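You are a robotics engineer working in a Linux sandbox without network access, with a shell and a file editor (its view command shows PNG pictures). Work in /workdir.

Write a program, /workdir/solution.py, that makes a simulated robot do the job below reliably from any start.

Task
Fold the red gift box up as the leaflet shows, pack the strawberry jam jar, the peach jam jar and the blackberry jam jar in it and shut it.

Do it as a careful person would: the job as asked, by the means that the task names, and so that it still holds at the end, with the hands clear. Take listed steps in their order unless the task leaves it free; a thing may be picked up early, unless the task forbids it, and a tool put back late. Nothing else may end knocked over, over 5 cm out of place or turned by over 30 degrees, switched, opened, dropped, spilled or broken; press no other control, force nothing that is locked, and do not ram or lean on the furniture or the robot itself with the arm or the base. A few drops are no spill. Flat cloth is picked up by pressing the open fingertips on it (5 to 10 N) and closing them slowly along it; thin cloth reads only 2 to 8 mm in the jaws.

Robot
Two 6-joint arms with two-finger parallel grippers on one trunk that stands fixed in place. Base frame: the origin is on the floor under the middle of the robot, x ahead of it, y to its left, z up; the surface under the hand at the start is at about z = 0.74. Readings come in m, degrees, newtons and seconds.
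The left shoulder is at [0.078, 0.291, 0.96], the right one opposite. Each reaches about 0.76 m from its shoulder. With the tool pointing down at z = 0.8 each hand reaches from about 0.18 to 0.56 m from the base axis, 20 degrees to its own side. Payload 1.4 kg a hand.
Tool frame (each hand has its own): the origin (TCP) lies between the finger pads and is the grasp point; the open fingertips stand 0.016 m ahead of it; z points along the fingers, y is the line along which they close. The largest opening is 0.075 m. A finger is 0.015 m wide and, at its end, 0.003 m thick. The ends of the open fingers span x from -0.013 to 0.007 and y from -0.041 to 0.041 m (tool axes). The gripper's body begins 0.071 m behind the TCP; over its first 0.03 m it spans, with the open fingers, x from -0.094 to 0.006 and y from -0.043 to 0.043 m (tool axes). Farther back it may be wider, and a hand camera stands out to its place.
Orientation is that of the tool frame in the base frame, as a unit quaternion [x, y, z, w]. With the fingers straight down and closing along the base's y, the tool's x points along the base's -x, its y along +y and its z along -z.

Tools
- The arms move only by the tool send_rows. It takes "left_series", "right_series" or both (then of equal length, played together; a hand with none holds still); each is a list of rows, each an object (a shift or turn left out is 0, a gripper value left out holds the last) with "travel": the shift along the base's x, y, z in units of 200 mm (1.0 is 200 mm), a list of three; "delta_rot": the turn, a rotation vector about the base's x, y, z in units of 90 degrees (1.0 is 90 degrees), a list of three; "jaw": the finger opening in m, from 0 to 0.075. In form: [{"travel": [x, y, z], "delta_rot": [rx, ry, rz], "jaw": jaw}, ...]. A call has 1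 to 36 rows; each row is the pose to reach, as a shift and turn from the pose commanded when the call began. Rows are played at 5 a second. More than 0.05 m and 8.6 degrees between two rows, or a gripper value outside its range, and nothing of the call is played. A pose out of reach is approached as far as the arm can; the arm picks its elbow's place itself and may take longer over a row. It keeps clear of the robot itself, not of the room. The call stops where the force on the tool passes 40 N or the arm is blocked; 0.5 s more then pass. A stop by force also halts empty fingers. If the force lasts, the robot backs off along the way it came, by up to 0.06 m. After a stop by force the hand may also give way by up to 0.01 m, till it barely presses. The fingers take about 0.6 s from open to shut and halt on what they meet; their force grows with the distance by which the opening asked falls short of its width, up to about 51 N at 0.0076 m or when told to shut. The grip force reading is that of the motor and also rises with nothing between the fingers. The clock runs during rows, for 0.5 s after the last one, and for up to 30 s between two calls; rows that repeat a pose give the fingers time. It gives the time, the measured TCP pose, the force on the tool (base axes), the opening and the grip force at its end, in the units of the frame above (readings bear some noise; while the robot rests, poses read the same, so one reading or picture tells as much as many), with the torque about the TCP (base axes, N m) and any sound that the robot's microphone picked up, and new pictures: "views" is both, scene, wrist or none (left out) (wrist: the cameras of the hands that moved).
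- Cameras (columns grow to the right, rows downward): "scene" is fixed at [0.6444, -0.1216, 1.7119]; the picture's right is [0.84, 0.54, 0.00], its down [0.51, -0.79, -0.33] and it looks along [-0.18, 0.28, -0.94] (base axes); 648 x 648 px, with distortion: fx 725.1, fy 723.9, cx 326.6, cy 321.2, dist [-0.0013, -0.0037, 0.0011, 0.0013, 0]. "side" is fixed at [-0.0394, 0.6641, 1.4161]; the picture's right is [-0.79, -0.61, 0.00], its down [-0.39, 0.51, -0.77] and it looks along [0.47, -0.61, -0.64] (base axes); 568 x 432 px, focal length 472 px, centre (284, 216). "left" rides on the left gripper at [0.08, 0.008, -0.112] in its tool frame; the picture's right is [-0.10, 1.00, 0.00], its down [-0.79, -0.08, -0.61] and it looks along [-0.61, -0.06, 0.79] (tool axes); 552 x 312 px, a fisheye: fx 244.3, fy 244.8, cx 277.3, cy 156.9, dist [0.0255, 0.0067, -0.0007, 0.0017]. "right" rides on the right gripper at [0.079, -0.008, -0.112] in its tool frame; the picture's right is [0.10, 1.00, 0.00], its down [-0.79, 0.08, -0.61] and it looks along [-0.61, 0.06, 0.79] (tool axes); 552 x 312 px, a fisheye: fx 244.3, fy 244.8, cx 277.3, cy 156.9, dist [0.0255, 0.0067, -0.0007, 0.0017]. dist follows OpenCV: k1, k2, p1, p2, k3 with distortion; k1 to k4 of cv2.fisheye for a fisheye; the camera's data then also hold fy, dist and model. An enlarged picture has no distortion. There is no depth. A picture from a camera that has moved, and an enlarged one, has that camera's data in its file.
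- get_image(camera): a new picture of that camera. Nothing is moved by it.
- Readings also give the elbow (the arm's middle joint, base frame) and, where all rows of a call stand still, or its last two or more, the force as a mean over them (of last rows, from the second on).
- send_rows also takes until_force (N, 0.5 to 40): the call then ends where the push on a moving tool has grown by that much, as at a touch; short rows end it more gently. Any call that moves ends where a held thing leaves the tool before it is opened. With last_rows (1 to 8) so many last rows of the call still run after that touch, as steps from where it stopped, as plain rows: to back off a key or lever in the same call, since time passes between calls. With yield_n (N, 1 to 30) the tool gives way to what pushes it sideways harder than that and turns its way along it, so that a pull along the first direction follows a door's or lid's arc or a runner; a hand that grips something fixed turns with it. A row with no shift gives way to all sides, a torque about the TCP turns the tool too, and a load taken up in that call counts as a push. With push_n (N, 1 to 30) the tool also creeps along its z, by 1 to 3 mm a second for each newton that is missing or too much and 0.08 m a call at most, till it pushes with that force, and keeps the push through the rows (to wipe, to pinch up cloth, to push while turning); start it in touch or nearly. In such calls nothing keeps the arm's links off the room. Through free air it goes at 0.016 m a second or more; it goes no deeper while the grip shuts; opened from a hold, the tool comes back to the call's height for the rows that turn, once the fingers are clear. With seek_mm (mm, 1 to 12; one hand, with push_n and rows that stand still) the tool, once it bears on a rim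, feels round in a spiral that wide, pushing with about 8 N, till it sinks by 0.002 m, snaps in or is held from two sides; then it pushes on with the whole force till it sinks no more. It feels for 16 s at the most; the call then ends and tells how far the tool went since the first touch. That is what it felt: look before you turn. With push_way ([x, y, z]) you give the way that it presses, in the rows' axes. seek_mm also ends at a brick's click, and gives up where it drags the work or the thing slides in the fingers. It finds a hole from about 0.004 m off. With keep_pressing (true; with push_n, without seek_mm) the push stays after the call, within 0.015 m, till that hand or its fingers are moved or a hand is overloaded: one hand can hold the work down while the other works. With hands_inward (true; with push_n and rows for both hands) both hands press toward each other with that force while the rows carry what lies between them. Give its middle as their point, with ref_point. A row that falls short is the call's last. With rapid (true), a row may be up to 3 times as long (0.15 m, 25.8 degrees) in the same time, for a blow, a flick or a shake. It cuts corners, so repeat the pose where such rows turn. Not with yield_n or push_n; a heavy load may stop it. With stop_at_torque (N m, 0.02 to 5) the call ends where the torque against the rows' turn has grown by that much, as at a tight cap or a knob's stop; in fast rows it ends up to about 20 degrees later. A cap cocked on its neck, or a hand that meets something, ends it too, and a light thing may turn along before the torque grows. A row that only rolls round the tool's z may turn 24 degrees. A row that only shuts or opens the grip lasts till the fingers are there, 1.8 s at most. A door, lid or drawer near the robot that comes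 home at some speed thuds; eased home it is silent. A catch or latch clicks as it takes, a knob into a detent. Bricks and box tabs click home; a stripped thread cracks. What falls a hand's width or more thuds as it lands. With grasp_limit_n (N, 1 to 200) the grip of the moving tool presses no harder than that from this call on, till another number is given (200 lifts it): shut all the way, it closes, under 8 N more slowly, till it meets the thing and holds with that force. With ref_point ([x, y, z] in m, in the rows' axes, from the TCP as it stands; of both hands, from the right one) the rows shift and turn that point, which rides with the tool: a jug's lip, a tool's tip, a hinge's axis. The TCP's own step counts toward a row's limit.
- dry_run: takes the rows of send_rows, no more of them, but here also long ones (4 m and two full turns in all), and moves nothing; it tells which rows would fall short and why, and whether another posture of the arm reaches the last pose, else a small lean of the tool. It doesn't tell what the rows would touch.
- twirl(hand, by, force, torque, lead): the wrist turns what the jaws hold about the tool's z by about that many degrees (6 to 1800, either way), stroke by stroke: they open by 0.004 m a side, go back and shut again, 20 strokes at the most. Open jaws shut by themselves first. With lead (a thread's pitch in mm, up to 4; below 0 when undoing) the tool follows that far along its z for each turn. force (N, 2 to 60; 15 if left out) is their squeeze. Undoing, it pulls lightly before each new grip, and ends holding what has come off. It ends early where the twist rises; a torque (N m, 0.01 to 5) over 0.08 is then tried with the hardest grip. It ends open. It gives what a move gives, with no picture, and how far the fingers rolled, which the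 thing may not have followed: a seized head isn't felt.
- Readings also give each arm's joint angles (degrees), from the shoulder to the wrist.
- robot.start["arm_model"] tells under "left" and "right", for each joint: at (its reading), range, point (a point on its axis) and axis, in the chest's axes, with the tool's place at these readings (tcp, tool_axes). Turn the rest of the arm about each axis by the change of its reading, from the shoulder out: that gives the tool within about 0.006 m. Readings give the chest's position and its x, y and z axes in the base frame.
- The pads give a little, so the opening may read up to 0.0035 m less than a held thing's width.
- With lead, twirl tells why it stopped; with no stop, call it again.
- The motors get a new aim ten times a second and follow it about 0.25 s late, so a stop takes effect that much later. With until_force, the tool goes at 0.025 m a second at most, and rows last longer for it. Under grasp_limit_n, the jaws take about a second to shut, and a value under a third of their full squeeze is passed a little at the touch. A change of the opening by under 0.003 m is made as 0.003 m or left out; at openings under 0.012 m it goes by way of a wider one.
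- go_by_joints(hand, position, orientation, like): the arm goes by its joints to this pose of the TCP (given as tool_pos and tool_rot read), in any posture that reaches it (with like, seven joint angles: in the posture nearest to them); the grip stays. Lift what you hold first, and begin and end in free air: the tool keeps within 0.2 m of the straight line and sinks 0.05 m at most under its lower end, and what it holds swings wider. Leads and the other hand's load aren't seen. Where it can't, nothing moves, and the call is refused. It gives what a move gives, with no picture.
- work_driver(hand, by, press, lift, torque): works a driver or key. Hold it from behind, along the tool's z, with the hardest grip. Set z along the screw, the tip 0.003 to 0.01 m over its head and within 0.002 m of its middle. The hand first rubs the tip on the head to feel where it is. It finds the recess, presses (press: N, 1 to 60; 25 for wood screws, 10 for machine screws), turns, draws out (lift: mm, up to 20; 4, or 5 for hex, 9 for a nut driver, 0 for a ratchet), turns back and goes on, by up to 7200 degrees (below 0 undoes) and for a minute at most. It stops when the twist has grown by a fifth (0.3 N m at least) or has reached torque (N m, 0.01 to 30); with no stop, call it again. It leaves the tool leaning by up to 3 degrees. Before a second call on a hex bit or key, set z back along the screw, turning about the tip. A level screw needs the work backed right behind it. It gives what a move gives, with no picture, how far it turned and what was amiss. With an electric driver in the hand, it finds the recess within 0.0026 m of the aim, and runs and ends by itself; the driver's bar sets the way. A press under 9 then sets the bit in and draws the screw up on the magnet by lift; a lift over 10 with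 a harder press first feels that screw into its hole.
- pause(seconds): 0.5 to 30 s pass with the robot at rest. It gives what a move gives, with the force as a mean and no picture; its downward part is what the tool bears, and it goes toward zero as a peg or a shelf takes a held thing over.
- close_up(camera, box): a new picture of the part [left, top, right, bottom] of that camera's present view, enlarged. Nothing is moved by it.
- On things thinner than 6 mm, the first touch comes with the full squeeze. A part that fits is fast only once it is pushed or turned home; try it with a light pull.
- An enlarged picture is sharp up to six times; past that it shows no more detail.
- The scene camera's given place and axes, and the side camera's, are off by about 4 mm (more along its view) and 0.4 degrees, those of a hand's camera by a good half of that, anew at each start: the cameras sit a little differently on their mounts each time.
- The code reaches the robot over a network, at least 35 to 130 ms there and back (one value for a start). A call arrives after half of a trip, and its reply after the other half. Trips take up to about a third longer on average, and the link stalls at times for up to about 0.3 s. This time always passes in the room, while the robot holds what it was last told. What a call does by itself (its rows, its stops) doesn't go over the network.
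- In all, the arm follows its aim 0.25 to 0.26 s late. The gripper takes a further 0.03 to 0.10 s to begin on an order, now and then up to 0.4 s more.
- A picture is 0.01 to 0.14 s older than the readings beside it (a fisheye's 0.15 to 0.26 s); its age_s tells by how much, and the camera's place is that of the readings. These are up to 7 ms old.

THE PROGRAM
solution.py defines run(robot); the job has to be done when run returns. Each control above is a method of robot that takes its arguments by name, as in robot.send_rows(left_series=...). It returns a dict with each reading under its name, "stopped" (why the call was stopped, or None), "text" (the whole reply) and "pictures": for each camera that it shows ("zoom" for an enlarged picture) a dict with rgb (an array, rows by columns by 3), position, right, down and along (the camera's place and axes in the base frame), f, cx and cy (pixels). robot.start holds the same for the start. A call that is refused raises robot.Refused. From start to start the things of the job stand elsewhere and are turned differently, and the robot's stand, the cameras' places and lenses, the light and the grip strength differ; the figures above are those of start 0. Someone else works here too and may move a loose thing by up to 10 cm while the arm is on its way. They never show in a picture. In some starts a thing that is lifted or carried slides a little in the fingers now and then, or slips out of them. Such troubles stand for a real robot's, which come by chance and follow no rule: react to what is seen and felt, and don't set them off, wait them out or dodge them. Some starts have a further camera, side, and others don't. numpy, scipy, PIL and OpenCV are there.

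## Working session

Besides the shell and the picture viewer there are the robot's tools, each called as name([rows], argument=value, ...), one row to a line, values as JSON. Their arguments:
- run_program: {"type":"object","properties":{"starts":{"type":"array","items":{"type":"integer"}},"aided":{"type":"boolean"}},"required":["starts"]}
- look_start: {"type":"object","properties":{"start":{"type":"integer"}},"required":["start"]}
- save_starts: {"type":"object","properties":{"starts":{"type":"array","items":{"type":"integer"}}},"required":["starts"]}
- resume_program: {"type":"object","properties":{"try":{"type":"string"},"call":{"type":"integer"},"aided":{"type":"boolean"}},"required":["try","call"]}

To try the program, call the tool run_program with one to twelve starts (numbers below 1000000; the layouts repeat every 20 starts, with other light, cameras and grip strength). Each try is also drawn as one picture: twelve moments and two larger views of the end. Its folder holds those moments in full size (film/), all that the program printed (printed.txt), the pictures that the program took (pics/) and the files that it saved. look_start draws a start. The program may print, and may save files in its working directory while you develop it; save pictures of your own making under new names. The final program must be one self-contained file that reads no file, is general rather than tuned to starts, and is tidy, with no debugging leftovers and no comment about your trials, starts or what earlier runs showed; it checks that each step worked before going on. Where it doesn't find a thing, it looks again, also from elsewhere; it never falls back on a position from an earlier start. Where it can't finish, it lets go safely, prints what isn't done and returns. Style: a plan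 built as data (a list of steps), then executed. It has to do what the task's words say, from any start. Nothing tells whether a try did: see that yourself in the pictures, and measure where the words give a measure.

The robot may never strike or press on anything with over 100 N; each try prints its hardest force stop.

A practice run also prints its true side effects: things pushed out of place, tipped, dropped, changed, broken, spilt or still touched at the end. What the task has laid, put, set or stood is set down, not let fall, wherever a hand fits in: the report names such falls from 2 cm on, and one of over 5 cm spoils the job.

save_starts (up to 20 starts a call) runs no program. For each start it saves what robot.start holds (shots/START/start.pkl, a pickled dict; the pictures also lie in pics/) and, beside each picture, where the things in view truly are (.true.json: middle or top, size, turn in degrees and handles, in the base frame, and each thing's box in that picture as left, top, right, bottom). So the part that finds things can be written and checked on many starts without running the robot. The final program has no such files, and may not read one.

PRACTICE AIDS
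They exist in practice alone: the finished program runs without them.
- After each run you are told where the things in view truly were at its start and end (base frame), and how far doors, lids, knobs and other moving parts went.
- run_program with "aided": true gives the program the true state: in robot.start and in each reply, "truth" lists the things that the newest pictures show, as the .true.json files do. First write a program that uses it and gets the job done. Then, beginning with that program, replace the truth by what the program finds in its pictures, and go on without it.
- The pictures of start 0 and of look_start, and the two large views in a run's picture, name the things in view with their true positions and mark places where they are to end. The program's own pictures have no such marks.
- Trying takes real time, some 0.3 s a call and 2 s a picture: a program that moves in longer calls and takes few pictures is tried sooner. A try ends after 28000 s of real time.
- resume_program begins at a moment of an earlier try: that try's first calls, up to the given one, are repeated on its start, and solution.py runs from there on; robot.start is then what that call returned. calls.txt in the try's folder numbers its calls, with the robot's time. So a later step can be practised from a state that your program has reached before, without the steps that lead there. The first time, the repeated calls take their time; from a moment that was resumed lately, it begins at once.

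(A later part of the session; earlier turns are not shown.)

```bash
cd /workdir && cat src/f_room.py src/g_job.py
```

```text
# ---------------------------------------------------------------- the room

class Room:
    """The table's front edge, the loose jars, and how far each spot is from something low or tall."""
    CELL = 5
    XS, YS = np.arange(100, 860, CELL), np.arange(-700, 800, CELL)
    LOW, TALL = TABLE + 14, TABLE + 230

    def __init__(self):
        self.edge, self.jars = 0.0, {}
        self.taken = self.low = np.zeros((len(self.XS), len(self.YS)), bool)
        self.measure()

    def survey(self, view, known):
        """Map what is neither bare table nor among the known pixels; the tray is what lies under the jars."""
        def mapped(image):
            return view.from_above(image, self.XS, self.YS, TABLE) > 0.5
        buff = is_buff(view.rgb)
        warm, yellow, green = (c / np.median(c[buff]) for c in (hues(view.rgb)[0] + 1, hues(view.rgb)[1], view.rgb[..., 1]))
        bare = mapped(buff & (warm < 1.085) & (yellow > 0.62) & (green > 0.5))
        seen = mapped(np.ones(buff.shape)) & ~mapped(known)
        ahead = abs(self.YS) < 450
        share = (bare & seen)[:, ahead].sum(1) / (seen[:, ahead].sum(1) + 5)
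        self.edge = self.XS[np.argmax(share > 0.5)]
        taken = (seen & ~bare & (self.XS[:, None] > self.edge + 10)).astype('u1')
        taken = cv2.morphologyEx(taken, cv2.MORPH_CLOSE, np.ones((5, 5)))
        self.taken = cv2.morphologyEx(taken, cv2.MORPH_OPEN, np.ones((4, 4))) > 0
        cells = np.stack(np.meshgrid(self.XS, self.YS, indexing='ij'), -1)
        self.low = np.any([norm(cells - jar[:2], axis=2) < 115 for jar in self.jars.values()], axis=0)
        self.measure()

    def measure(self):
        self.spaces = [np.minimum(cv2.distanceTransform((~(self.taken & kind)).astype('u1'), cv2.DIST_L2, 5), 99)
                       * self.CELL for kind in (self.low, ~self.low)]

    def clearance(self, points):
        """Each point's distance from the things on the table."""
        i, j = (np.clip(np.round((points[..., k] - axis[0]) / self.CELL), 0, len(axis) - 1).astype(int)
                for k, axis in enumerate((self.XS, self.YS)))
        things = [(space[i, j], top) for space, top in zip(self.spaces, (self.LOW, self.TALL))]
        things += [(norm(points[..., :2] - top[:2], axis=-1) - JAR_WIDTH / 2, top[2]) for top in self.jars.values()]
        return np.min([np.hypot(np.maximum(beside, 0), np.maximum(points[..., 2] - top, 0))
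                       for beside, top in things], axis=0)


class Space:
    """What one arm has to keep clear of."""

    def __init__(self, job, hand):
        self.arm, self.room, other = job.arms[hand], job.room, job.arms[OTHER[hand]]
        self.shoulders = np.array([arm.chain.points[0, :2] for arm in job.arms.values()])
        box = np.zeros((1, 3)) if job.B is None else surface(job.angles, job.B)
        self.trees = [cKDTree(points) for points in (*other.body(other.q, other.gap), box)]

    def from_trunk(self, q, gap):
        """How far the hand stays out of the space that the robot keeps free round its stand and shoulders."""
        points = apply(self.arm.chain.tool(q), hand_points(round(gap)))
        stand = np.hypot(np.maximum(points[:, 0] - 155, 0), np.maximum(points[:, 2] - 895, 0)) - 18
        columns = np.hypot(cdist(points[:, :2], self.shoulders).min(1), np.maximum(points[:, 2] - 1050, 0)) - 100
        return min(stand.min(), columns.min())

    def ease(self, aims):
        """The least room (mm, or degrees of a joint) that the arm has at these aims, box and other arm aside."""
        least = np.inf
        for aim in aims:
            q, gap = self.arm.posture(aim.T), aim.jaw or 0
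            if q is None:
                return -99
            points = apply(aim.T, hand_points(round(gap))[::2])
            wrist = self.arm.chain.links(q)[1][3:]
            least = min(least, self.arm.chain.margin(q), self.from_trunk(q, gap) + 5,
                        self.room.clearance(points).min() - 3, self.room.clearance(wrist).min() - LINK_RADIUS + 5)
        return least

    def clearance(self, q, gap):
        hand, links = self.arm.body(q, gap)
        found = [hand[:, 2].min() - TABLE, self.from_trunk(q, gap) + 8]
        for points, radius in ((hand, 0), (links, LINK_RADIUS)):
            found.append(self.room.clearance(points).min() - radius)
            for tree, thickness in zip(self.trees, (18, 18 + LINK_RADIUS, CARD / 2)):
                near = tree.query(points, distance_upper_bound=radius + thickness + 30)[0].min()
                found.append(near - radius - thickness)
        return min(found)

    def route(self, start, goal, gap):
        """Postures that lead from start to goal, with straight joint moves between them."""
        chain, stops = self.arm.chain, [start, goal]
        for q in (start, goal):
            T = chain.tool(q)
            level = (T[:3, 3] - chain.points[0]) * [1, 1, 0]
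            upright = pose(lean(X, 0, -level), T[:3, 3])
            home = (np.array([330, chain.points[0, 1] * 1.25, 1000]) - T[:3, 3])
            for back, move, straighten in ((45, 0 * Z, 0), (0, 50 * Z, 0), (50, 60 * Z, 0), (110, 20 * Z, 0),
                                           (0, 130 * Z, 0.3), (40, 170 * Z, 0.6), (0, home, 0), (0, home, 1)):
                stops.append(chain.posture(shift(move) @ blend(T, upright, straighten) @ shift(0, 0, -back)))
        for t, up in product((0.3, 0.7), (0, 70)):
            stops.append(chain.posture(shift(0, 0, up) @ blend(chain.tool(start), chain.tool(goal), t)))
        stops = np.array(stops[:2] + [q for q in stops[2:] if chain.margin(q) > 3])
        at_ends = np.array([self.clearance(q, gap) for q in (start, goal)]) - 2
        weight = np.array([8, 8, 6, 4, 4, 1.5])     # about how many mm the hand goes for a degree of each joint

        def is_free(a, b, slack):
            way = np.linspace(a, b, int(norm((b - a) * weight) / 18) + 2)
            needed = np.minimum(14, (at_ends + 0.12 * cdist(way * weight, stops[:2] * weight)).min(1)) - slack
            return all(self.clearance(way[k], gap) > needed[k] for k in np.argsort(np.arange(len(way)) % 4))
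        for slack in (0, 4, 9):
            costs, free = cdist(stops, stops, 'chebyshev') + 10, set()
            while (before := dijkstra(costs, indices=0, return_predecessors=True)[1])[1] >= 0:
                path = [1]
                while path[0]:
                    path.insert(0, before[path[0]])
                for leg in zip(path, path[1:]):
                    if leg not in free and not is_free(*stops[list(leg)], slack):
                        costs[leg] = np.inf
                        break
                    free.add(leg)
                else:
                    return stops[path[1:]]
        raise Trouble(f'no free way for the {self.arm.side} arm')


# ---------------------------------------------------------------- the job

Hold = namedtuple('Hold', 'what way_out leaves', defaults=(None, {}))   # leaves: the folds after letting go
Station = namedtuple('Station', 'place angles uses')    # where the box is wanted, its shape, the hands' poses there


def expect(fact, otherwise):
    if not fact:
        raise Trouble(otherwise)


def parking(hand):
    s = 1 if hand == 'left' else -1
    return Aim(pose(lean(X, 0, (-0.6, -0.8 * s)), (230, 540 * s, 980)))


def lookout(hand):
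    s = 1 if hand == 'left' else -1
    return Aim(pose(lean(X, 0, (-0.8, 0.6 * s)), (330, 300 * s, 1010)))


class Job:
    """What the robot knows, and the moves that the steps share.  Aims are given in the box frame."""

    def __init__(self, robot):
        self.robot, self.rig, self.room = robot, Rig(robot), Room()
        self.arms = self.rig.arms
        self.scene, self.scene_fix = robot.start['pictures']['scene'], np.eye(4)
        self.B, self.angles = None, dict(FLAT)
        self.locked = set()         # the folds that cannot move any more
        self.home = None            # the place of the station last gone to, and where the box was put for it
        self.holds = {}             # how each hand is holding the box
        self.jar = None             # the jar in the right hand, and the aim at which it was taken
        self.working = None         # the hand that last went to work
        self.done = set()           # the steps that have run to their end
        self.so_far_so_good = None  # tells whether what the present step builds on still holds

    # ---- looking

    def view(self, camera):
        picture = self.robot.get_image(camera=camera)['pictures'][camera]
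        if camera not in HANDS:
            return View(picture, self.scene_fix @ camera_pose(picture))
        arm = self.arms[camera]
        return View(picture, arm.camera(arm.q, arm.row.way, arm.row.push))

    def close_up(self, points):
        """An enlarged scene picture of these points."""
        whole = View(self.scene, self.scene_fix @ camera_pose(self.scene))
        pixels = whole.project(points)
        half = min(np.ptp(pixels, axis=0).max() / 2 + 14, whole.size.min() / 2 - 1)
        middle = np.clip((pixels.min(0) + pixels.max(0)) / 2, half, whole.size - 1 - half)
        box = [int(edge) for edge in (*(middle - half), *(middle + half))]
        picture = self.robot.close_up(camera='scene', box=box)['pictures']['zoom']
        return View(picture, self.scene_fix @ camera_pose(picture))

    def views_all_round(self):
        """Pictures of the table: from above, then from each free hand, and from above with that hand out of the way."""
        yield self.view('scene')
        for hand in HANDS:
            if hand not in self.holds:
                self.travel(hand, lookout(hand))
                yield self.view(hand)
                self.travel(hand, parking(hand))
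                yield self.view('scene')

    def fit_at(self, place, *more_views):
        views = [self.close_up(surface(self.angles, on_table(*place))), *more_views]
        if self.working and not self.arms[self.working].row.push.any():
            views.append(self.view(self.working))
        return Fit(views, place, self.angles, {name: 2 if name in self.locked else 10 for name in self.angles})

    def look(self):
        """See where the box is and how far its panels are folded; search for it if it is not where it was."""
        last = None if self.B is None else place_of(self.B)
        fit, views = last is not None and self.fit_at(last), self.views_all_round()
        while not fit or fit.share < 0.55:
            view = next(views, None)
            expect(view, 'the box is not in sight')
            fit = self.fit_at(search_box(view, self.angles, last), view)
        self.B, self.angles = fit.B, fit.angles

    def look_for_jar(self, name):
        """The middle of a jar's lid: where it last was, or else anywhere on the table."""
        def closely(top):
            return find_lid(self.close_up(top + [[70, 70, 0], [-70, -70, 0], [70, -70, 0], [-70, 70, 0]]), name, top, 45)
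        top = closely(self.room.jars.pop(name)) if name in self.room.jars else None
        for view in self.views_all_round() if top is None else ():
            top = find_lid(view, name, np.array([420, 0, TABLE + 4 + JAR_HEIGHT]), 550)
            if top is not None and (top := closely(top)) is not None:
                break
        expect(top is not None, f'the {name} jam jar is not in sight')
        self.room.jars[name] = top
        return top

    # ---- moving

    def tool(self, hand):
        return inv(self.B) @ self.arms[hand].now

    def move(self, hand, aims, **options):
        return self.rig.move(hand, [placed(self.B, aim) for aim in aims], **options)

    def travel(self, hand, aim):
        """Go through free air to an aim in the base frame."""
        arm = self.arms[hand]
        q = arm.posture(aim.T)
        expect(q is not None, f'out of the {hand} arm\'s reach')
        route = Space(self, hand).route(arm.row.q, arm.solve(aim.T, q), arm.gap)
        limit = {} if aim.jaw is None else {'grasp_limit_n': 200 if aim.jaw else 10}
        self.rig.swing({hand: route}, aim.jaw, **limit)

    def approach(self, hand, aim):
        """Go to an aim near the box and look; follow the box if it is no longer where it was."""
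        self.let_go(hand)
        self.working = hand
        for _ in range(4):
            self.travel(hand, placed(self.B, aim))
            self.look()
            expect(self.so_far_so_good(), 'the box is not as it was left')
            if apart(self.arms[hand].aim, self.B @ aim.T)[0] < 12:
                return
        raise Trouble('the box does not stay put')

    def park(self, hand):
        self.let_go(hand)
        if apart(self.arms[hand].aim, parking(hand).T)[0] > 60:
            self.travel(hand, parking(hand))
        if self.working == hand:
            self.working = None

    def pinch(self, hand, force, low=1.2, high=4.2):
        """Shut the fingers, and check that they hold something of about this thickness."""
        gap = self.rig.grip(hand, 0, force, rows=5)
        expect(low < gap < high, f'the {hand} fingers shut to {gap:.1f} mm')

    def holding(self, hand):
        return self.holds[hand].what if hand in self.holds else None

    def release(self, hand):
        """Stop pressing, then open the fingers a little."""
        arm = self.arms[hand]
        if arm.row.push.any():
            self.rig.move(hand, [Aim(arm.now)], rest=0)
        if arm.gap > 1:
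            wanted = min(arm.gap + 25, OPEN)
            expect(self.rig.grip(hand, wanted) > wanted - 5, f'the {hand} fingers do not open')

    def let_go(self, hand):
        """End a hold and draw back."""
        hold = self.holds.pop(hand, None)
        if not hold:
            return
        self.angles.update(hold.leaves)
        if hold.way_out:
            self.move(hand, hold.way_out, speed=10, rest=0, grasp_limit_n=200)
        else:
            self.release(hand)
            self.rig.move(hand, [backed(Aim(self.arms[hand].aim), 55)], speed=14, rest=0)

    def recover(self):
        """Let go of the box, with the working hand first, and see what state it is in."""
        for hand in sorted(HANDS, key=lambda hand: hand != self.working):
            arm = self.arms[hand]
            with suppress(Trouble):
                if self.jar and hand == 'right':
                    self.rig.move(hand, [Aim(shift(0, 0, max(0, TABLE + 105 - arm.now[2, 3])) @ arm.now)])
                elif hand in self.holds or Space(self, hand).clearance(arm.q, arm.gap) < 10:
                    self.holds.setdefault(hand, Hold('nothing'))
                    self.let_go(hand)
        with suppress(Trouble):
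            self.look()

    # ---- where the box is put

    def room_for_box(self, B, angles):
        """How far the box at B is from other things, and from tipping off the table."""
        return min(self.room.clearance(surface(angles, B)[::5]).min(), B[0, 3] - self.room.edge - 35)

    def choose_place(self, station):
        """The place nearest to a station's own at which the box and the arms have room for its work."""
        spaces = {hand: Space(self, hand) for hand in HANDS}
        offsets = np.array(list(product(range(-60, 61, 10), range(-60, 76, 15), (-10, -5, 0, 5, 10))))
        costs = norm(offsets * [0.06, 0.04, 0.25], axis=1)
        best, best_worth = None, -np.inf
        for k in np.argsort(costs):
            B = on_table(*(station.place + offsets[k]))
            worth = min(8, self.room_for_box(B, station.angles) * 2 - 16) - costs[k]
            for hand, aim in station.uses:
                if worth > best_worth:
                    worth = min(worth, spaces[hand].ease([placed(B, aim)]) - costs[k])
            if worth > best_worth:
                best, best_worth = station.place + offsets[k], worth
            if 8 - costs[k] < best_worth:
                break
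        return best

    def carry(self, hand, goal):
        """Slide the box to a place, by the hold that a hand has on it."""
        arm, start, space = self.arms[hand], place_of(self.B), Space(self, hand)
        aim = Aim(self.tool(hand) if arm.row.push.any() else inv(self.B) @ arm.aim)

        def way(lead, turn_lead):
            t = np.linspace(0, 1, 13)[:, None]
            return [on_table(*place) for place in start + (goal - start) * (1 - (1 - t) ** [1, lead, turn_lead])]

        def room(places):
            return min(15, *(min(self.room_for_box(B, self.angles), space.ease([placed(B, aim)]) + 6)
                             for B in places[1:-1]))
        places = max((way(*leads) for leads in ((1, 1), (2, 1), (4, 0.8), (1, 2), (0.7, 3))), key=room)
        try:
            self.rig.move(hand, [placed(shift(0, 0, 2.5) @ B, aim) for B in places] + [placed(places[-1], aim)], speed=15)
        finally:
            self.B = on_table(*place_of(arm.now @ inv(aim.T)))
```

```bash
cd /workdir && cat src/h_survey.py src/i_walls.py
```

```text
# ---------------------------------------------------------------- getting ready

def arms_in(job, view):
    """The pixels that the arms may cover."""
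    mask = np.zeros(view.evidence.shape, 'u1')
    for arm in job.arms.values():
        for points, radius in zip(arm.body(arm.q, arm.gap), (25, 65)):
            for pixel, distance in zip(view.project(points), norm(points - view.T[:3, 3], axis=1)):
                centre = tuple(int(c) for c in np.clip(pixel, -999, 1999))
                cv2.circle(mask, centre, int(radius * view.picture['f'] / distance), 1, -1)
    return mask


def survey(job):
    """Clear the view, find the blank and the jars, and map the table."""
    job.rig.swing({hand: [arm.chain.posture(parking(hand).T)] for hand, arm in job.arms.items()}, OPEN)
    job.B, job.scene_fix = None, np.eye(4)
    job.look()
    zoom = job.close_up(surface(FLAT, job.B))
    T, agreeing = locate_camera(zoom, job.B, (12, 6, 3, 3), [4, 4, 8, 0.4, 0.4, 0.4])
    expect(agreeing > 80, 'the blank does not have the shape in the leaflet')
    job.scene_fix = T @ inv(zoom.T)
    for name in LID_HUES:
        job.look_for_jar(name)
    view = job.view('scene')
    blank = (view.draw(frames(FLAT, job.B)) != 0).astype('u1')
    job.room.survey(view, cv2.dilate(blank, np.ones((7, 7))) | arms_in(job, view))


def viewpoints(job, hand, count):
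    """Postures, as unlike each other as may be, from which a hand's camera sees most of the blank."""
    arm, space, lens = job.arms[hand], Space(job, hand), View(job.robot.start['pictures'][hand])
    card = surface(FLAT, job.B)[::20]
    middle = (card.mean(0) + [380, 230 if hand == 'left' else 50, TABLE]) / 2
    found = []
    for u in np.random.default_rng(0).uniform(-1, 1, (300, 6)):
        aim = at(middle + u[:3] * [90, 90, 22] + 98 * Z, lean(heading(180 * u[3]), 55 * abs(u[4]),
                                                            heading(180 + 100 * u[5])), jaw=OPEN)
        pixels = lens.project(card, aim.T @ arm.mount) / lens.size
        in_sight = (abs(pixels - [0.5, 0.33]) < [0.43, 0.31]).all(1).mean() > 0.5
        if in_sight and space.ease([aim]) > 12 and space.clearance(arm.posture(aim.T), OPEN) > 28:
            found.append(arm.posture(aim.T))
    expect(len(found) >= count, f'the {hand} camera cannot be brought over the blank')
    scaled = np.array(found) * [2, 2, 2, 1, 1, 0.6]
    chosen = [norm(scaled - scaled.mean(0), axis=1).argmin()]
    while len(chosen) < count:
        chosen.append(cdist(scaled, scaled[chosen]).min(1).argmax())
    tour = [arm.q]
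    while chosen:
        chosen.sort(key=lambda k: abs(found[k] - tour[-1]).max())
        tour.append(found[chosen.pop(0)])
    return tour[1:]


def calibrate(job, hand):
    """Learn where an arm truly is, from how its camera sees the blank."""
    arm, sightings, B = job.arms[hand], [], job.B
    for q in viewpoints(job, hand, 8):
        job.rig.swing({hand: Space(job, hand).route(arm.row.q, q, OPEN)}, rest=3)
        view = job.view(hand)
        for reaches in ((30, 20, 12, 6, 3, 3), (3, 2)):
            view.T, agreeing = locate_camera(view, B, reaches, [10, 10, 10, 3.5, 3.5, 3.5])
        if agreeing > 50:
            sightings.append((arm.q, arm.row.way, view.T))
    job.park(hand)
    job.look()
    expect(apart(B, job.B)[0] < 2 and apart(B, job.B)[1] < 1, 'the blank was moved meanwhile')
    expect(len(sightings) >= 5, f'the {hand} camera hardly saw the blank')

    def misses(errors):
        cameras = [(arm.camera(q, way, errors=errors), T) for q, way, T in sightings]
        return np.hstack([np.r_[C[:3, 3] - T[:3, 3], 2 * turn_of(C[:3, :3] @ T[:3, :3].T)] for C, T in cameras])
    rough = solve_robustly(misses, ERROR_MEAN, 20.0, ERROR_SPREAD * 20, ERROR_MEAN, rounds=2)[0]
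    errors, miss, _ = solve_robustly(misses, rough, 0.7, ERROR_SPREAD, ERROR_MEAN)
    expect(np.median(abs(miss)) < 0.9, f'the pictures of the {hand} camera disagree')
    arm.errors = errors


# ---------------------------------------------------------------- turning the blank

def turned(v, angle):
    c, s = cos(angle), sin(angle)
    return np.stack([v[..., 0] * c - v[..., 1] * s, v[..., 0] * s + v[..., 1] * c], -1)


def slide(spot, way, step=15, count=12):
    """The places (x, y, yaw) that the blank goes through while it is pushed square on at a spot of its edge."""
    middle, gyration = np.array([0, 45]), 135
    lever = spot - middle
    spin = (lever[0] * way[1] - lever[1] * way[0]) / gyration ** 2
    scale = step / norm(way + spin * turned(lever, 90))
    yaws = np.degrees(spin * scale * np.arange(count + 1))
    steps = turned((way - spin * turned(middle, 90)) * scale, (yaws[1:] + yaws[:-1]) / 2)
    return np.c_[np.vstack([(0, 0), steps.cumsum(0)]), yaws]


PUSH_SPOTS, PUSH_WAYS = np.array([((e * x, y), (e * u, v)) for e in END for x, y, u, v in (
    (185, -42.1, 0, 1), (185, 42.1, 0, -1), (211, 22, -1, 0), (211, -22, -1, 0), (129.4, -66, -1, 0),
    (129.4, 66, -1, 0), (74.6, 207, -1, 0), (100, 180.1, -0.33, -0.94), (30, 245.2, 0, -1), (10, 245.2, 0, -1),
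    (28, -104.2, 0, 1), (55, -104.2, 0, 1), (82, -104.2, 0, 1))]).swapaxes(0, 1)
SLIDES = np.array([slide(*push) for push in zip(PUSH_SPOTS, PUSH_WAYS)])
HULL = polyline([*(corners := cv2.convexHull(surface(FLAT)[:, :2].astype('f4'))[:, 0]), corners[0]], 40)


def at_edge(push, step, side, off, height):
    """The shut fingertips off a spot of the edge, after so many steps of the push."""
    way, (x, y, yaw) = np.r_[PUSH_WAYS[push], 0], SLIDES[push, step]
    aim = at(np.r_[PUSH_SPOTS[push], height] - off * way, lean(way, 0, side * np.cross(way, Z)), jaw=0)
    return placed(pose(rot(Z, yaw), (x, y, 0)), aim)


def plan_push(job, goal):
    """The first of a few pushes that bring the blank nearest to the goal: (spot, steps, camera side), or None."""
    def cost(places):
        return norm((places - goal) * [1, 0.7, 2.6], axis=-1)

    def on_map(places, points):
        flat = places[..., None, :2] + turned(points, places[..., None, 2])
        return np.concatenate([flat, np.full((*flat.shape[:-1], 1), TABLE)], -1)

    def room(places):
        return np.minimum(job.room.clearance(on_map(places, HULL)).min(-1) - 12, places[..., 0] - job.room.edge - 50)
    space, now = Space(job, 'left'), place_of(job.B)
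    ease = np.array([[[space.ease([placed(job.B, at_edge(push, step, side, 12, height))])
                       for step, height in ((0, 50), (0, 1), (4, 1), (8, 1), (12, 1))] for side in (-1, 1)]
                     for push in range(len(SLIDES))])
    ease = np.minimum.accumulate(ease, axis=2)[..., 1 + (np.arange(13) + 3) // 4]
    floor = min(0, room(now)) - 2
    states, firsts, best = now[None], [None], (cost(now), None)
    for level in range(4):
        start = states[:, None, None]
        places = np.concatenate([start[..., :2] + turned(SLIDES[..., :2], start[..., 2]),
                                 start[..., 2:] + SLIDES[..., 2:]], -1)
        finger = on_map(places, (PUSH_SPOTS - 15 * PUSH_WAYS)[:, None, None])[..., 0, :]
        fine = (room(places) > floor) & (finger[..., 0] > job.room.edge + 5)
        if level:
            fine &= (finger[..., 0] > 235) & (norm(finger[..., :2] - space.shoulders[0], axis=-1) < 455)
            fine &= job.room.clearance(finger) > 45
        else:
            fine &= ease.max(1) > 4
        costs = np.where(np.logical_and.accumulate(fine, -1) & (np.arange(13) > 0), cost(places), np.inf)
        kept = {}
        for index in zip(*np.unravel_index(np.argsort(costs, None)[:2000], costs.shape)):
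            if costs[index] < np.inf and len(kept) < 40:
                kept.setdefault(tuple((places[index] / [25, 25, 8]).round()), index)
        if not kept:
            break
        states = np.array([places[index] for index in kept.values()])
        firsts = [firsts[k] or (push, steps, 2 * ease[push, :, steps].argmax() - 1) for k, push, steps in kept.values()]
        best = min(best, (cost(states[0]) + 8 * (level + 1), firsts[0]), key=lambda option: option[0])
    return best[1]


def push_blank(job, goal):
    """Push the flat blank by its edges until it lies about at a place."""
    hand, height = 'left', 0.0
    job.working = hand
    for _ in range(14):
        plan = plan_push(job, goal)
        if plan is None:
            break
        push, steps, side = plan
        before = job.B
        job.travel(hand, placed(job.B, at_edge(push, 0, side, 12, 40)))
        job.look()
        if apart(before, job.B)[0] > 12:
            continue
        job.move(hand, [at_edge(push, 0, side, 12, 9)])
        job.rig.settle(hand, 4)
        job.move(hand, [at_edge(push, 0, side, 12, height - 0.5)], speed=3, rest=1)
        job.move(hand, [at_edge(push, step, side, 3, height) for step in range(steps + 1)], speed=8, rest=3)
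        job.move(hand, [at_edge(push, steps, side, 8, 3), at_edge(push, steps, side, 8, 35)], rest=0)
        x, y, yaw = SLIDES[push, steps]
        before, job.B = job.B, job.B @ pose(rot(Z, yaw), (x, y, 0))
        job.look()
        if apart(before, job.B)[0] < 0.3 * np.hypot(x, y):
            height = max(height - 0.7, -2)


# ---------------------------------------------------------------- the long walls

CREASES = {'front': (-25, 68), 'tuck': (8, 62), 'innerL': (-5, 72), 'innerR': (-5, 72)}    # where along, opening


def on_crease(panel, roll, height, gap, press=0, inset=4.6, jaw=None):
    """One fingertip just inside a flat flap's crease, the other beyond its free edge, rolled about the first."""
    crease, out, _ = face(panel, FLAT)
    sweep, camera = (27, -Y) if 'inner' in panel else (0, -X)
    level = lean(-camera, sweep, camera)
    spot = crease * [1, 1, 0] - inset * out - CREASES[panel][0] * camera + height * Z
    return at(spot, rot(np.cross(out, Z), roll) @ level, fingertip(level, -out, gap, 6 * (sweep > 0)),
              -press * Z, gap if jaw is None else jaw)


def lift_flap(job, panel):
    """Bend a flat flap up far enough that a finger will fit under it.

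    One finger presses beside the crease, the other squeezes the free edge, and the hand rolls.
    """
    hand, gap = 'left', CREASES[panel][1]
    arm, (crease, out, _) = job.arms[hand], face(panel, FLAT)
    job.approach(hand, on_crease(panel, -3.2, 60, gap))
    job.move(hand, [on_crease(panel, -3.2, 10, gap)])
    job.rig.settle(hand)
    down = on_crease(panel, -3.2, 4, gap)
    middle = at(np.zeros(3), down.T[:3, :3], TIP + 6 * X * ('inner' in panel), -15 * Z)
    job.move(hand, [down, down._replace(push=middle.push)], speed=2)
    job.angles.setdefault(panel, 0)
    job.rig.grip(hand, 0, 7, rows=5)
    held = job.rig.grip(hand, 0, 10, rows=3)
    inset = (crease - apply(job.tool(hand), fingertip(down.T[:3, :3], -out, held))) @ out
    for roll in (0, 5, 11, 18, 28, 40, 55):
        job.move(hand, [on_crease(panel, roll, 4 + 2 * sin(roll), held, 15, inset, 0)], spin=3, rest=0,
                 grasp_limit_n=min(10 + roll / 7, 13))
        if arm.gap < 35:
            break
    job.move(hand, [on_crease(panel, roll, 8, held, 0, inset, 0)], speed=3, rest=0, grasp_limit_n=10)
    job.rig.grip(hand, OPEN)
    job.move(hand, [on_crease(panel, 0.8 * roll, 40, OPEN, 0, -8), on_crease(panel, 0.4 * roll, 85, OPEN, 0, -8)],
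             rest=0)
    job.angles[panel] = 22 if roll > 45 else 6
    job.look()


def is_lifted(job, panel):
    return slope_of(panel, job.angles) > 12


class Pinch(namedtuple('Pinch', 'panel x reach upright')):
    """A grip on a flap, at x along the box and reach from the crease; upright is the tool's axes when it stands."""

    def aim(self, angles, down=0, slope=None, off=0, jaw=0):
        crease, along, normal = face(self.panel, angles)
        slope = slope_of(self.panel, angles) if slope is None else slope
        return at(crease + self.x * X + self.reach * along + off * normal,
                  rot(PANELS[self.panel].axis, slope - 90) @ self.upright, np.zeros(3), -down * Z, jaw)

    def astride(self, angles):
        slope = slope_of(self.panel, angles)
        return self.aim(angles, slope=max(slope, 40), off=1.3 * (slope < 40), jaw=20 if slope < 40 else 30)

    def over(self, angles):
        return raised(backed(self.astride(angles), 48), 20)

    def take(self, job, hand):
        """Get the fingers round the flap and shut them; one that lies low is first lifted to 40 degrees."""
        job.approach(hand, self.over(job.angles))
        astride, low = self.astride(job.angles), 40 - slope_of(self.panel, job.angles)
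        job.holds[hand] = Hold(self.panel)
        job.move(hand, [backed(astride, 45), backed(astride, 35)])
        job.rig.settle(hand)
        job.move(hand, [astride], speed=8, rest=0)
        if low > 0:
            job.angles[self.panel] += low
            job.move(hand, [self.aim(job.angles, off=-2.6, jaw=12), self.aim(job.angles, jaw=12)], speed=5)
        job.pinch(hand, 30)


FRONT_PINCH = Pinch('front', 30, 50.6, lean(X, 25, -X))
TUCK_PINCH = Pinch('tuck', 8, 43.6, lean(X, 42, -X))
CLAMPS = {e: Pinch('front', 60 * e, 46, lean(-e * X, 32, e * X)) for e in END}


def raise_front(job):
    """Fold the front wall so far past upright that it springs back to upright; keep hold of it."""
    def swing(start, end, force):
        job.move(hand, [FRONT_PINCH.aim({'front': angle}, np.interp(angle, [90, 128, 148], [2, 4, force]))
                        for angle in np.linspace(start, end, 12)], spin=4, rest=3)
        expect(job.arms[hand].gap > 1.2, 'the front wall slipped out of the fingers')
    hand = 'left'
    FRONT_PINCH.take(job, hand)
    for farthest, force in ((150, 15), (153, 19), (156, 23)):
        swing(job.angles['front'], farthest, force)
        swing(140, 89, 4)
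        job.release(hand)
        job.angles['front'] = 84
        job.look()
        job.move(hand, [FRONT_PINCH.aim(job.angles, jaw=12)], speed=8)
        job.pinch(hand, 30)
        if job.angles['front'] > 82:
            break
    job.angles['front'] = 78
    job.move(hand, [FRONT_PINCH.aim(job.angles)], spin=4, rest=0)


def on_base(height, press=0):
    return at(np.array([80, 7, height]), lean(Y, 38, -X), force=-press * Z, jaw=0)


def back_shape(angle):
    """How lid and tuck flap give while the back wall is raised by them."""
    return {'back': angle, 'lid': np.interp(angle, [0, 15, 100, 143], [0, 11, 6, 0]),
            'tuck': np.interp(angle, [0, 15, 50, 100, 143], [40, 30, 25, 5, 8])}


def raise_back(job):
    """Fold the back wall over by the tuck flap while the other hand holds the base down; keep hold of the flap."""
    hand = 'left'
    job.approach('right', on_base(75))
    job.holds['right'] = Hold('base', [on_base(8), backed(on_base(8), 110)])
    job.move('right', [on_base(10)])
    job.move('right', [on_base(5.8), on_base(5.8, 11)], speed=3)
    TUCK_PINCH.take(job, hand)
    rising = [TUCK_PINCH.aim(back_shape(angle)) for angle in np.linspace(job.angles.get('back', 0), 102, 28)]
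    job.angles.update(back_shape(104))
    job.move(hand, [*rising, TUCK_PINCH.aim(job.angles, 5)], spin=4)
    expect(job.arms[hand].gap > 1.2, 'the tuck flap slipped out of the fingers')
    job.park('right')
    job.move(hand, [TUCK_PINCH.aim(back_shape(angle), 4) for angle in np.linspace(106, 150, 14)], spin=4)
    job.angles.update(back=78, lid=1, tuck=22)
    job.move(hand, [*(TUCK_PINCH.aim(back_shape(angle)) for angle in np.linspace(143, 105, 6)),
                    TUCK_PINCH.aim(job.angles)], spin=4, rest=0)


def clamp_front(job, e):
    """Have one hand pinch the front wall near an end, stand it upright and hold the box down by it."""
    hand, clamp = HAND_AT[e], CLAMPS[e]
    if job.holding(hand) != 'front':
        job.let_go(OTHER[hand])
        job.travel(OTHER[hand], placed(job.B, beside(-e)))
        clamp.take(job, hand)
    if not job.arms[hand].row.push.any():
        job.move(hand, [clamp.aim(job.angles, 4), clamp.aim({'front': 90}, 8)], speed=4, grasp_limit_n=200)
    job.angles['front'] = 90


def bring(job, station):
    """Get the box to a station: by pushes while it is flat, later by the hold on it or by its front wall."""
    def ease(hand, pinch):
        return Space(job, hand).ease([placed(B, aim) for B in (job.B, on_table(*goal))
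                                      for aim in (pinch.over(job.angles), pinch.aim(job.angles))])
    goal, job.home = job.choose_place(station), None
    holders = [hand for hand in job.holds if job.holding(hand) in ('front', 'tuck', 'side')]
    if job.angles.get('front', 0) < 50:
        push_blank(job, goal)
    else:
        grips = [('left', FRONT_PINCH), ('left', CLAMPS[-1])] + [('right', CLAMPS[1])] * (not job.jar)
        hand, pinch = (holders[-1], None) if holders else max(grips, key=lambda grip: ease(*grip))
        job.park(OTHER[hand])
        if pinch:
            pinch.take(job, hand)
        job.carry(hand, goal)
        job.let_go(hand)
    job.look()
    job.home = station.place, job.B
    expect(norm((place_of(job.B) - goal) * [1, 0.7, 2.6]) < 40, 'the box did not get to where it is wanted')


def is_brought(job, station):
    return bool(job.home) and (job.home[0] == station.place).all() and all(np.less(apart(job.home[1], job.B), (28, 11)))


def beside(e):
    """A place to wait, off one end of the box."""
    return at(np.array([e * 215, 10, 150]), lean((-e, 0.5), 20, (e * 0.7, -1)))


# ---------------------------------------------------------------- the ears

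def on_ear(e, wall, angle, wall_angle=None):
    """The shut fingertips on the outside of an ear that is folded by angle; before it if the angle is 0."""
    def way(azimuth):
        return np.array([-e * cos(azimuth), sin(azimuth), 0])
    if wall == 'back':
        f, lead, slope = 1, 38, np.interp(angle, [0, 40, 90, 130, 165], [80, 88, 80, 64, 56])
        azimuth, camera, tilt = (np.interp(angle, [0, 20, 50, 80, 120, 170], values) for values in (
            [15, 28, 40, 45, 48, 48], [275, 283, 295, 295, 270, 245], [57, 57, 55, 55, 55, 53]))
    else:
        f, lead, slope = -1, 22, 88
        azimuth, camera, tilt = np.interp(angle, [90, 160], [5, -22]), *((185, 45) if e > 0 else (355, 30))
    ear = f'{wall} ear{END[e]}'
    T = frames({wall: wall_angle or slope, ear: angle})[ear]
    spot = apply(T, (e * (87.4 + np.interp(angle, [70, 130], [26, 31])), f * 73.6, CARD / 2))
    spot += -T[:3, 2] * np.interp(angle, [110, 170], [5, 2]) if angle else [0, f * lead, 2]
    push = np.interp(angle, [0, 5, 20, 150, 175], [0, 1, 2.3, 2.3, 1])
    return at(spot, lean(way(azimuth), tilt, way(camera)), force=push * T[:3, 2], jaw=0)


def fold_ear(job, e, wall):
    """Sweep an ear round until it lies against its wall, so that it springs back square."""
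    hand, f = HAND_AT[e], 1 if wall == 'back' else -1
    clamp_front(job, -e)
    job.approach(hand, placed(shift(35 * e, 12 * f, 35), on_ear(e, wall, 0, job.angles[wall])))
    job.move(hand, [on_ear(e, wall, 0, job.angles[wall])])
    job.angles[f'{wall} ear{END[e]}'] = 90
    sweep = [on_ear(e, wall, angle) for angle in np.linspace(5, 177 - 5 * f, 12)]
    job.move(hand, sweep, speed=8)
    R = sweep[-1].T[:3, :3]
    job.move(hand, [at(np.array(spot), R) for spot in ((66 * e, 14 * f, 38), (76 * e, 4 * f, 66), (130 * e, 0, 90))],
             rest=0)
    if wall == 'back':
        job.angles['back'] = 60


def astride_ear(e, back, roll=0, ear=90, jaw=0):
    """The fingers astride a back ear that has been folded in, rolled on with its wall from the angle back."""
    name = 'back ear' + END[e]
    spot = apply(frames({'back': back + roll, name: ear})[name], (e * 112, 73, CARD / 2))
    return at(spot, lean(Y, 31 + roll, -Y), TIP + 6 * X, -roll / 3.5 * Z, jaw)


def hold_ear(job, e):
    """Stand the back wall upright by one of its ears, in two strokes, and keep it so."""
    hand, name = HAND_AT[e], 'back ear' + END[e]
    job.approach(hand, backed(astride_ear(e, 60, jaw=28), 60))
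    job.move(hand, [backed(astride_ear(e, job.angles['back'], 0, job.angles[name], 28), 45)], rest=0)
    job.holds[hand] = Hold('ear')
    for stroke, back in enumerate((job.angles['back'], 75)):
        if stroke:
            job.release(hand)
        job.move(hand, [astride_ear(e, back, 0, job.angles[name], 28)], speed=12)
        job.pinch(hand, 200)
        job.move(hand, [astride_ear(e, back, roll) for roll in np.linspace(0, min(22, 96 - back), 5)], speed=5, spin=3)
    job.angles.update({'back': 90, name: 90})
```

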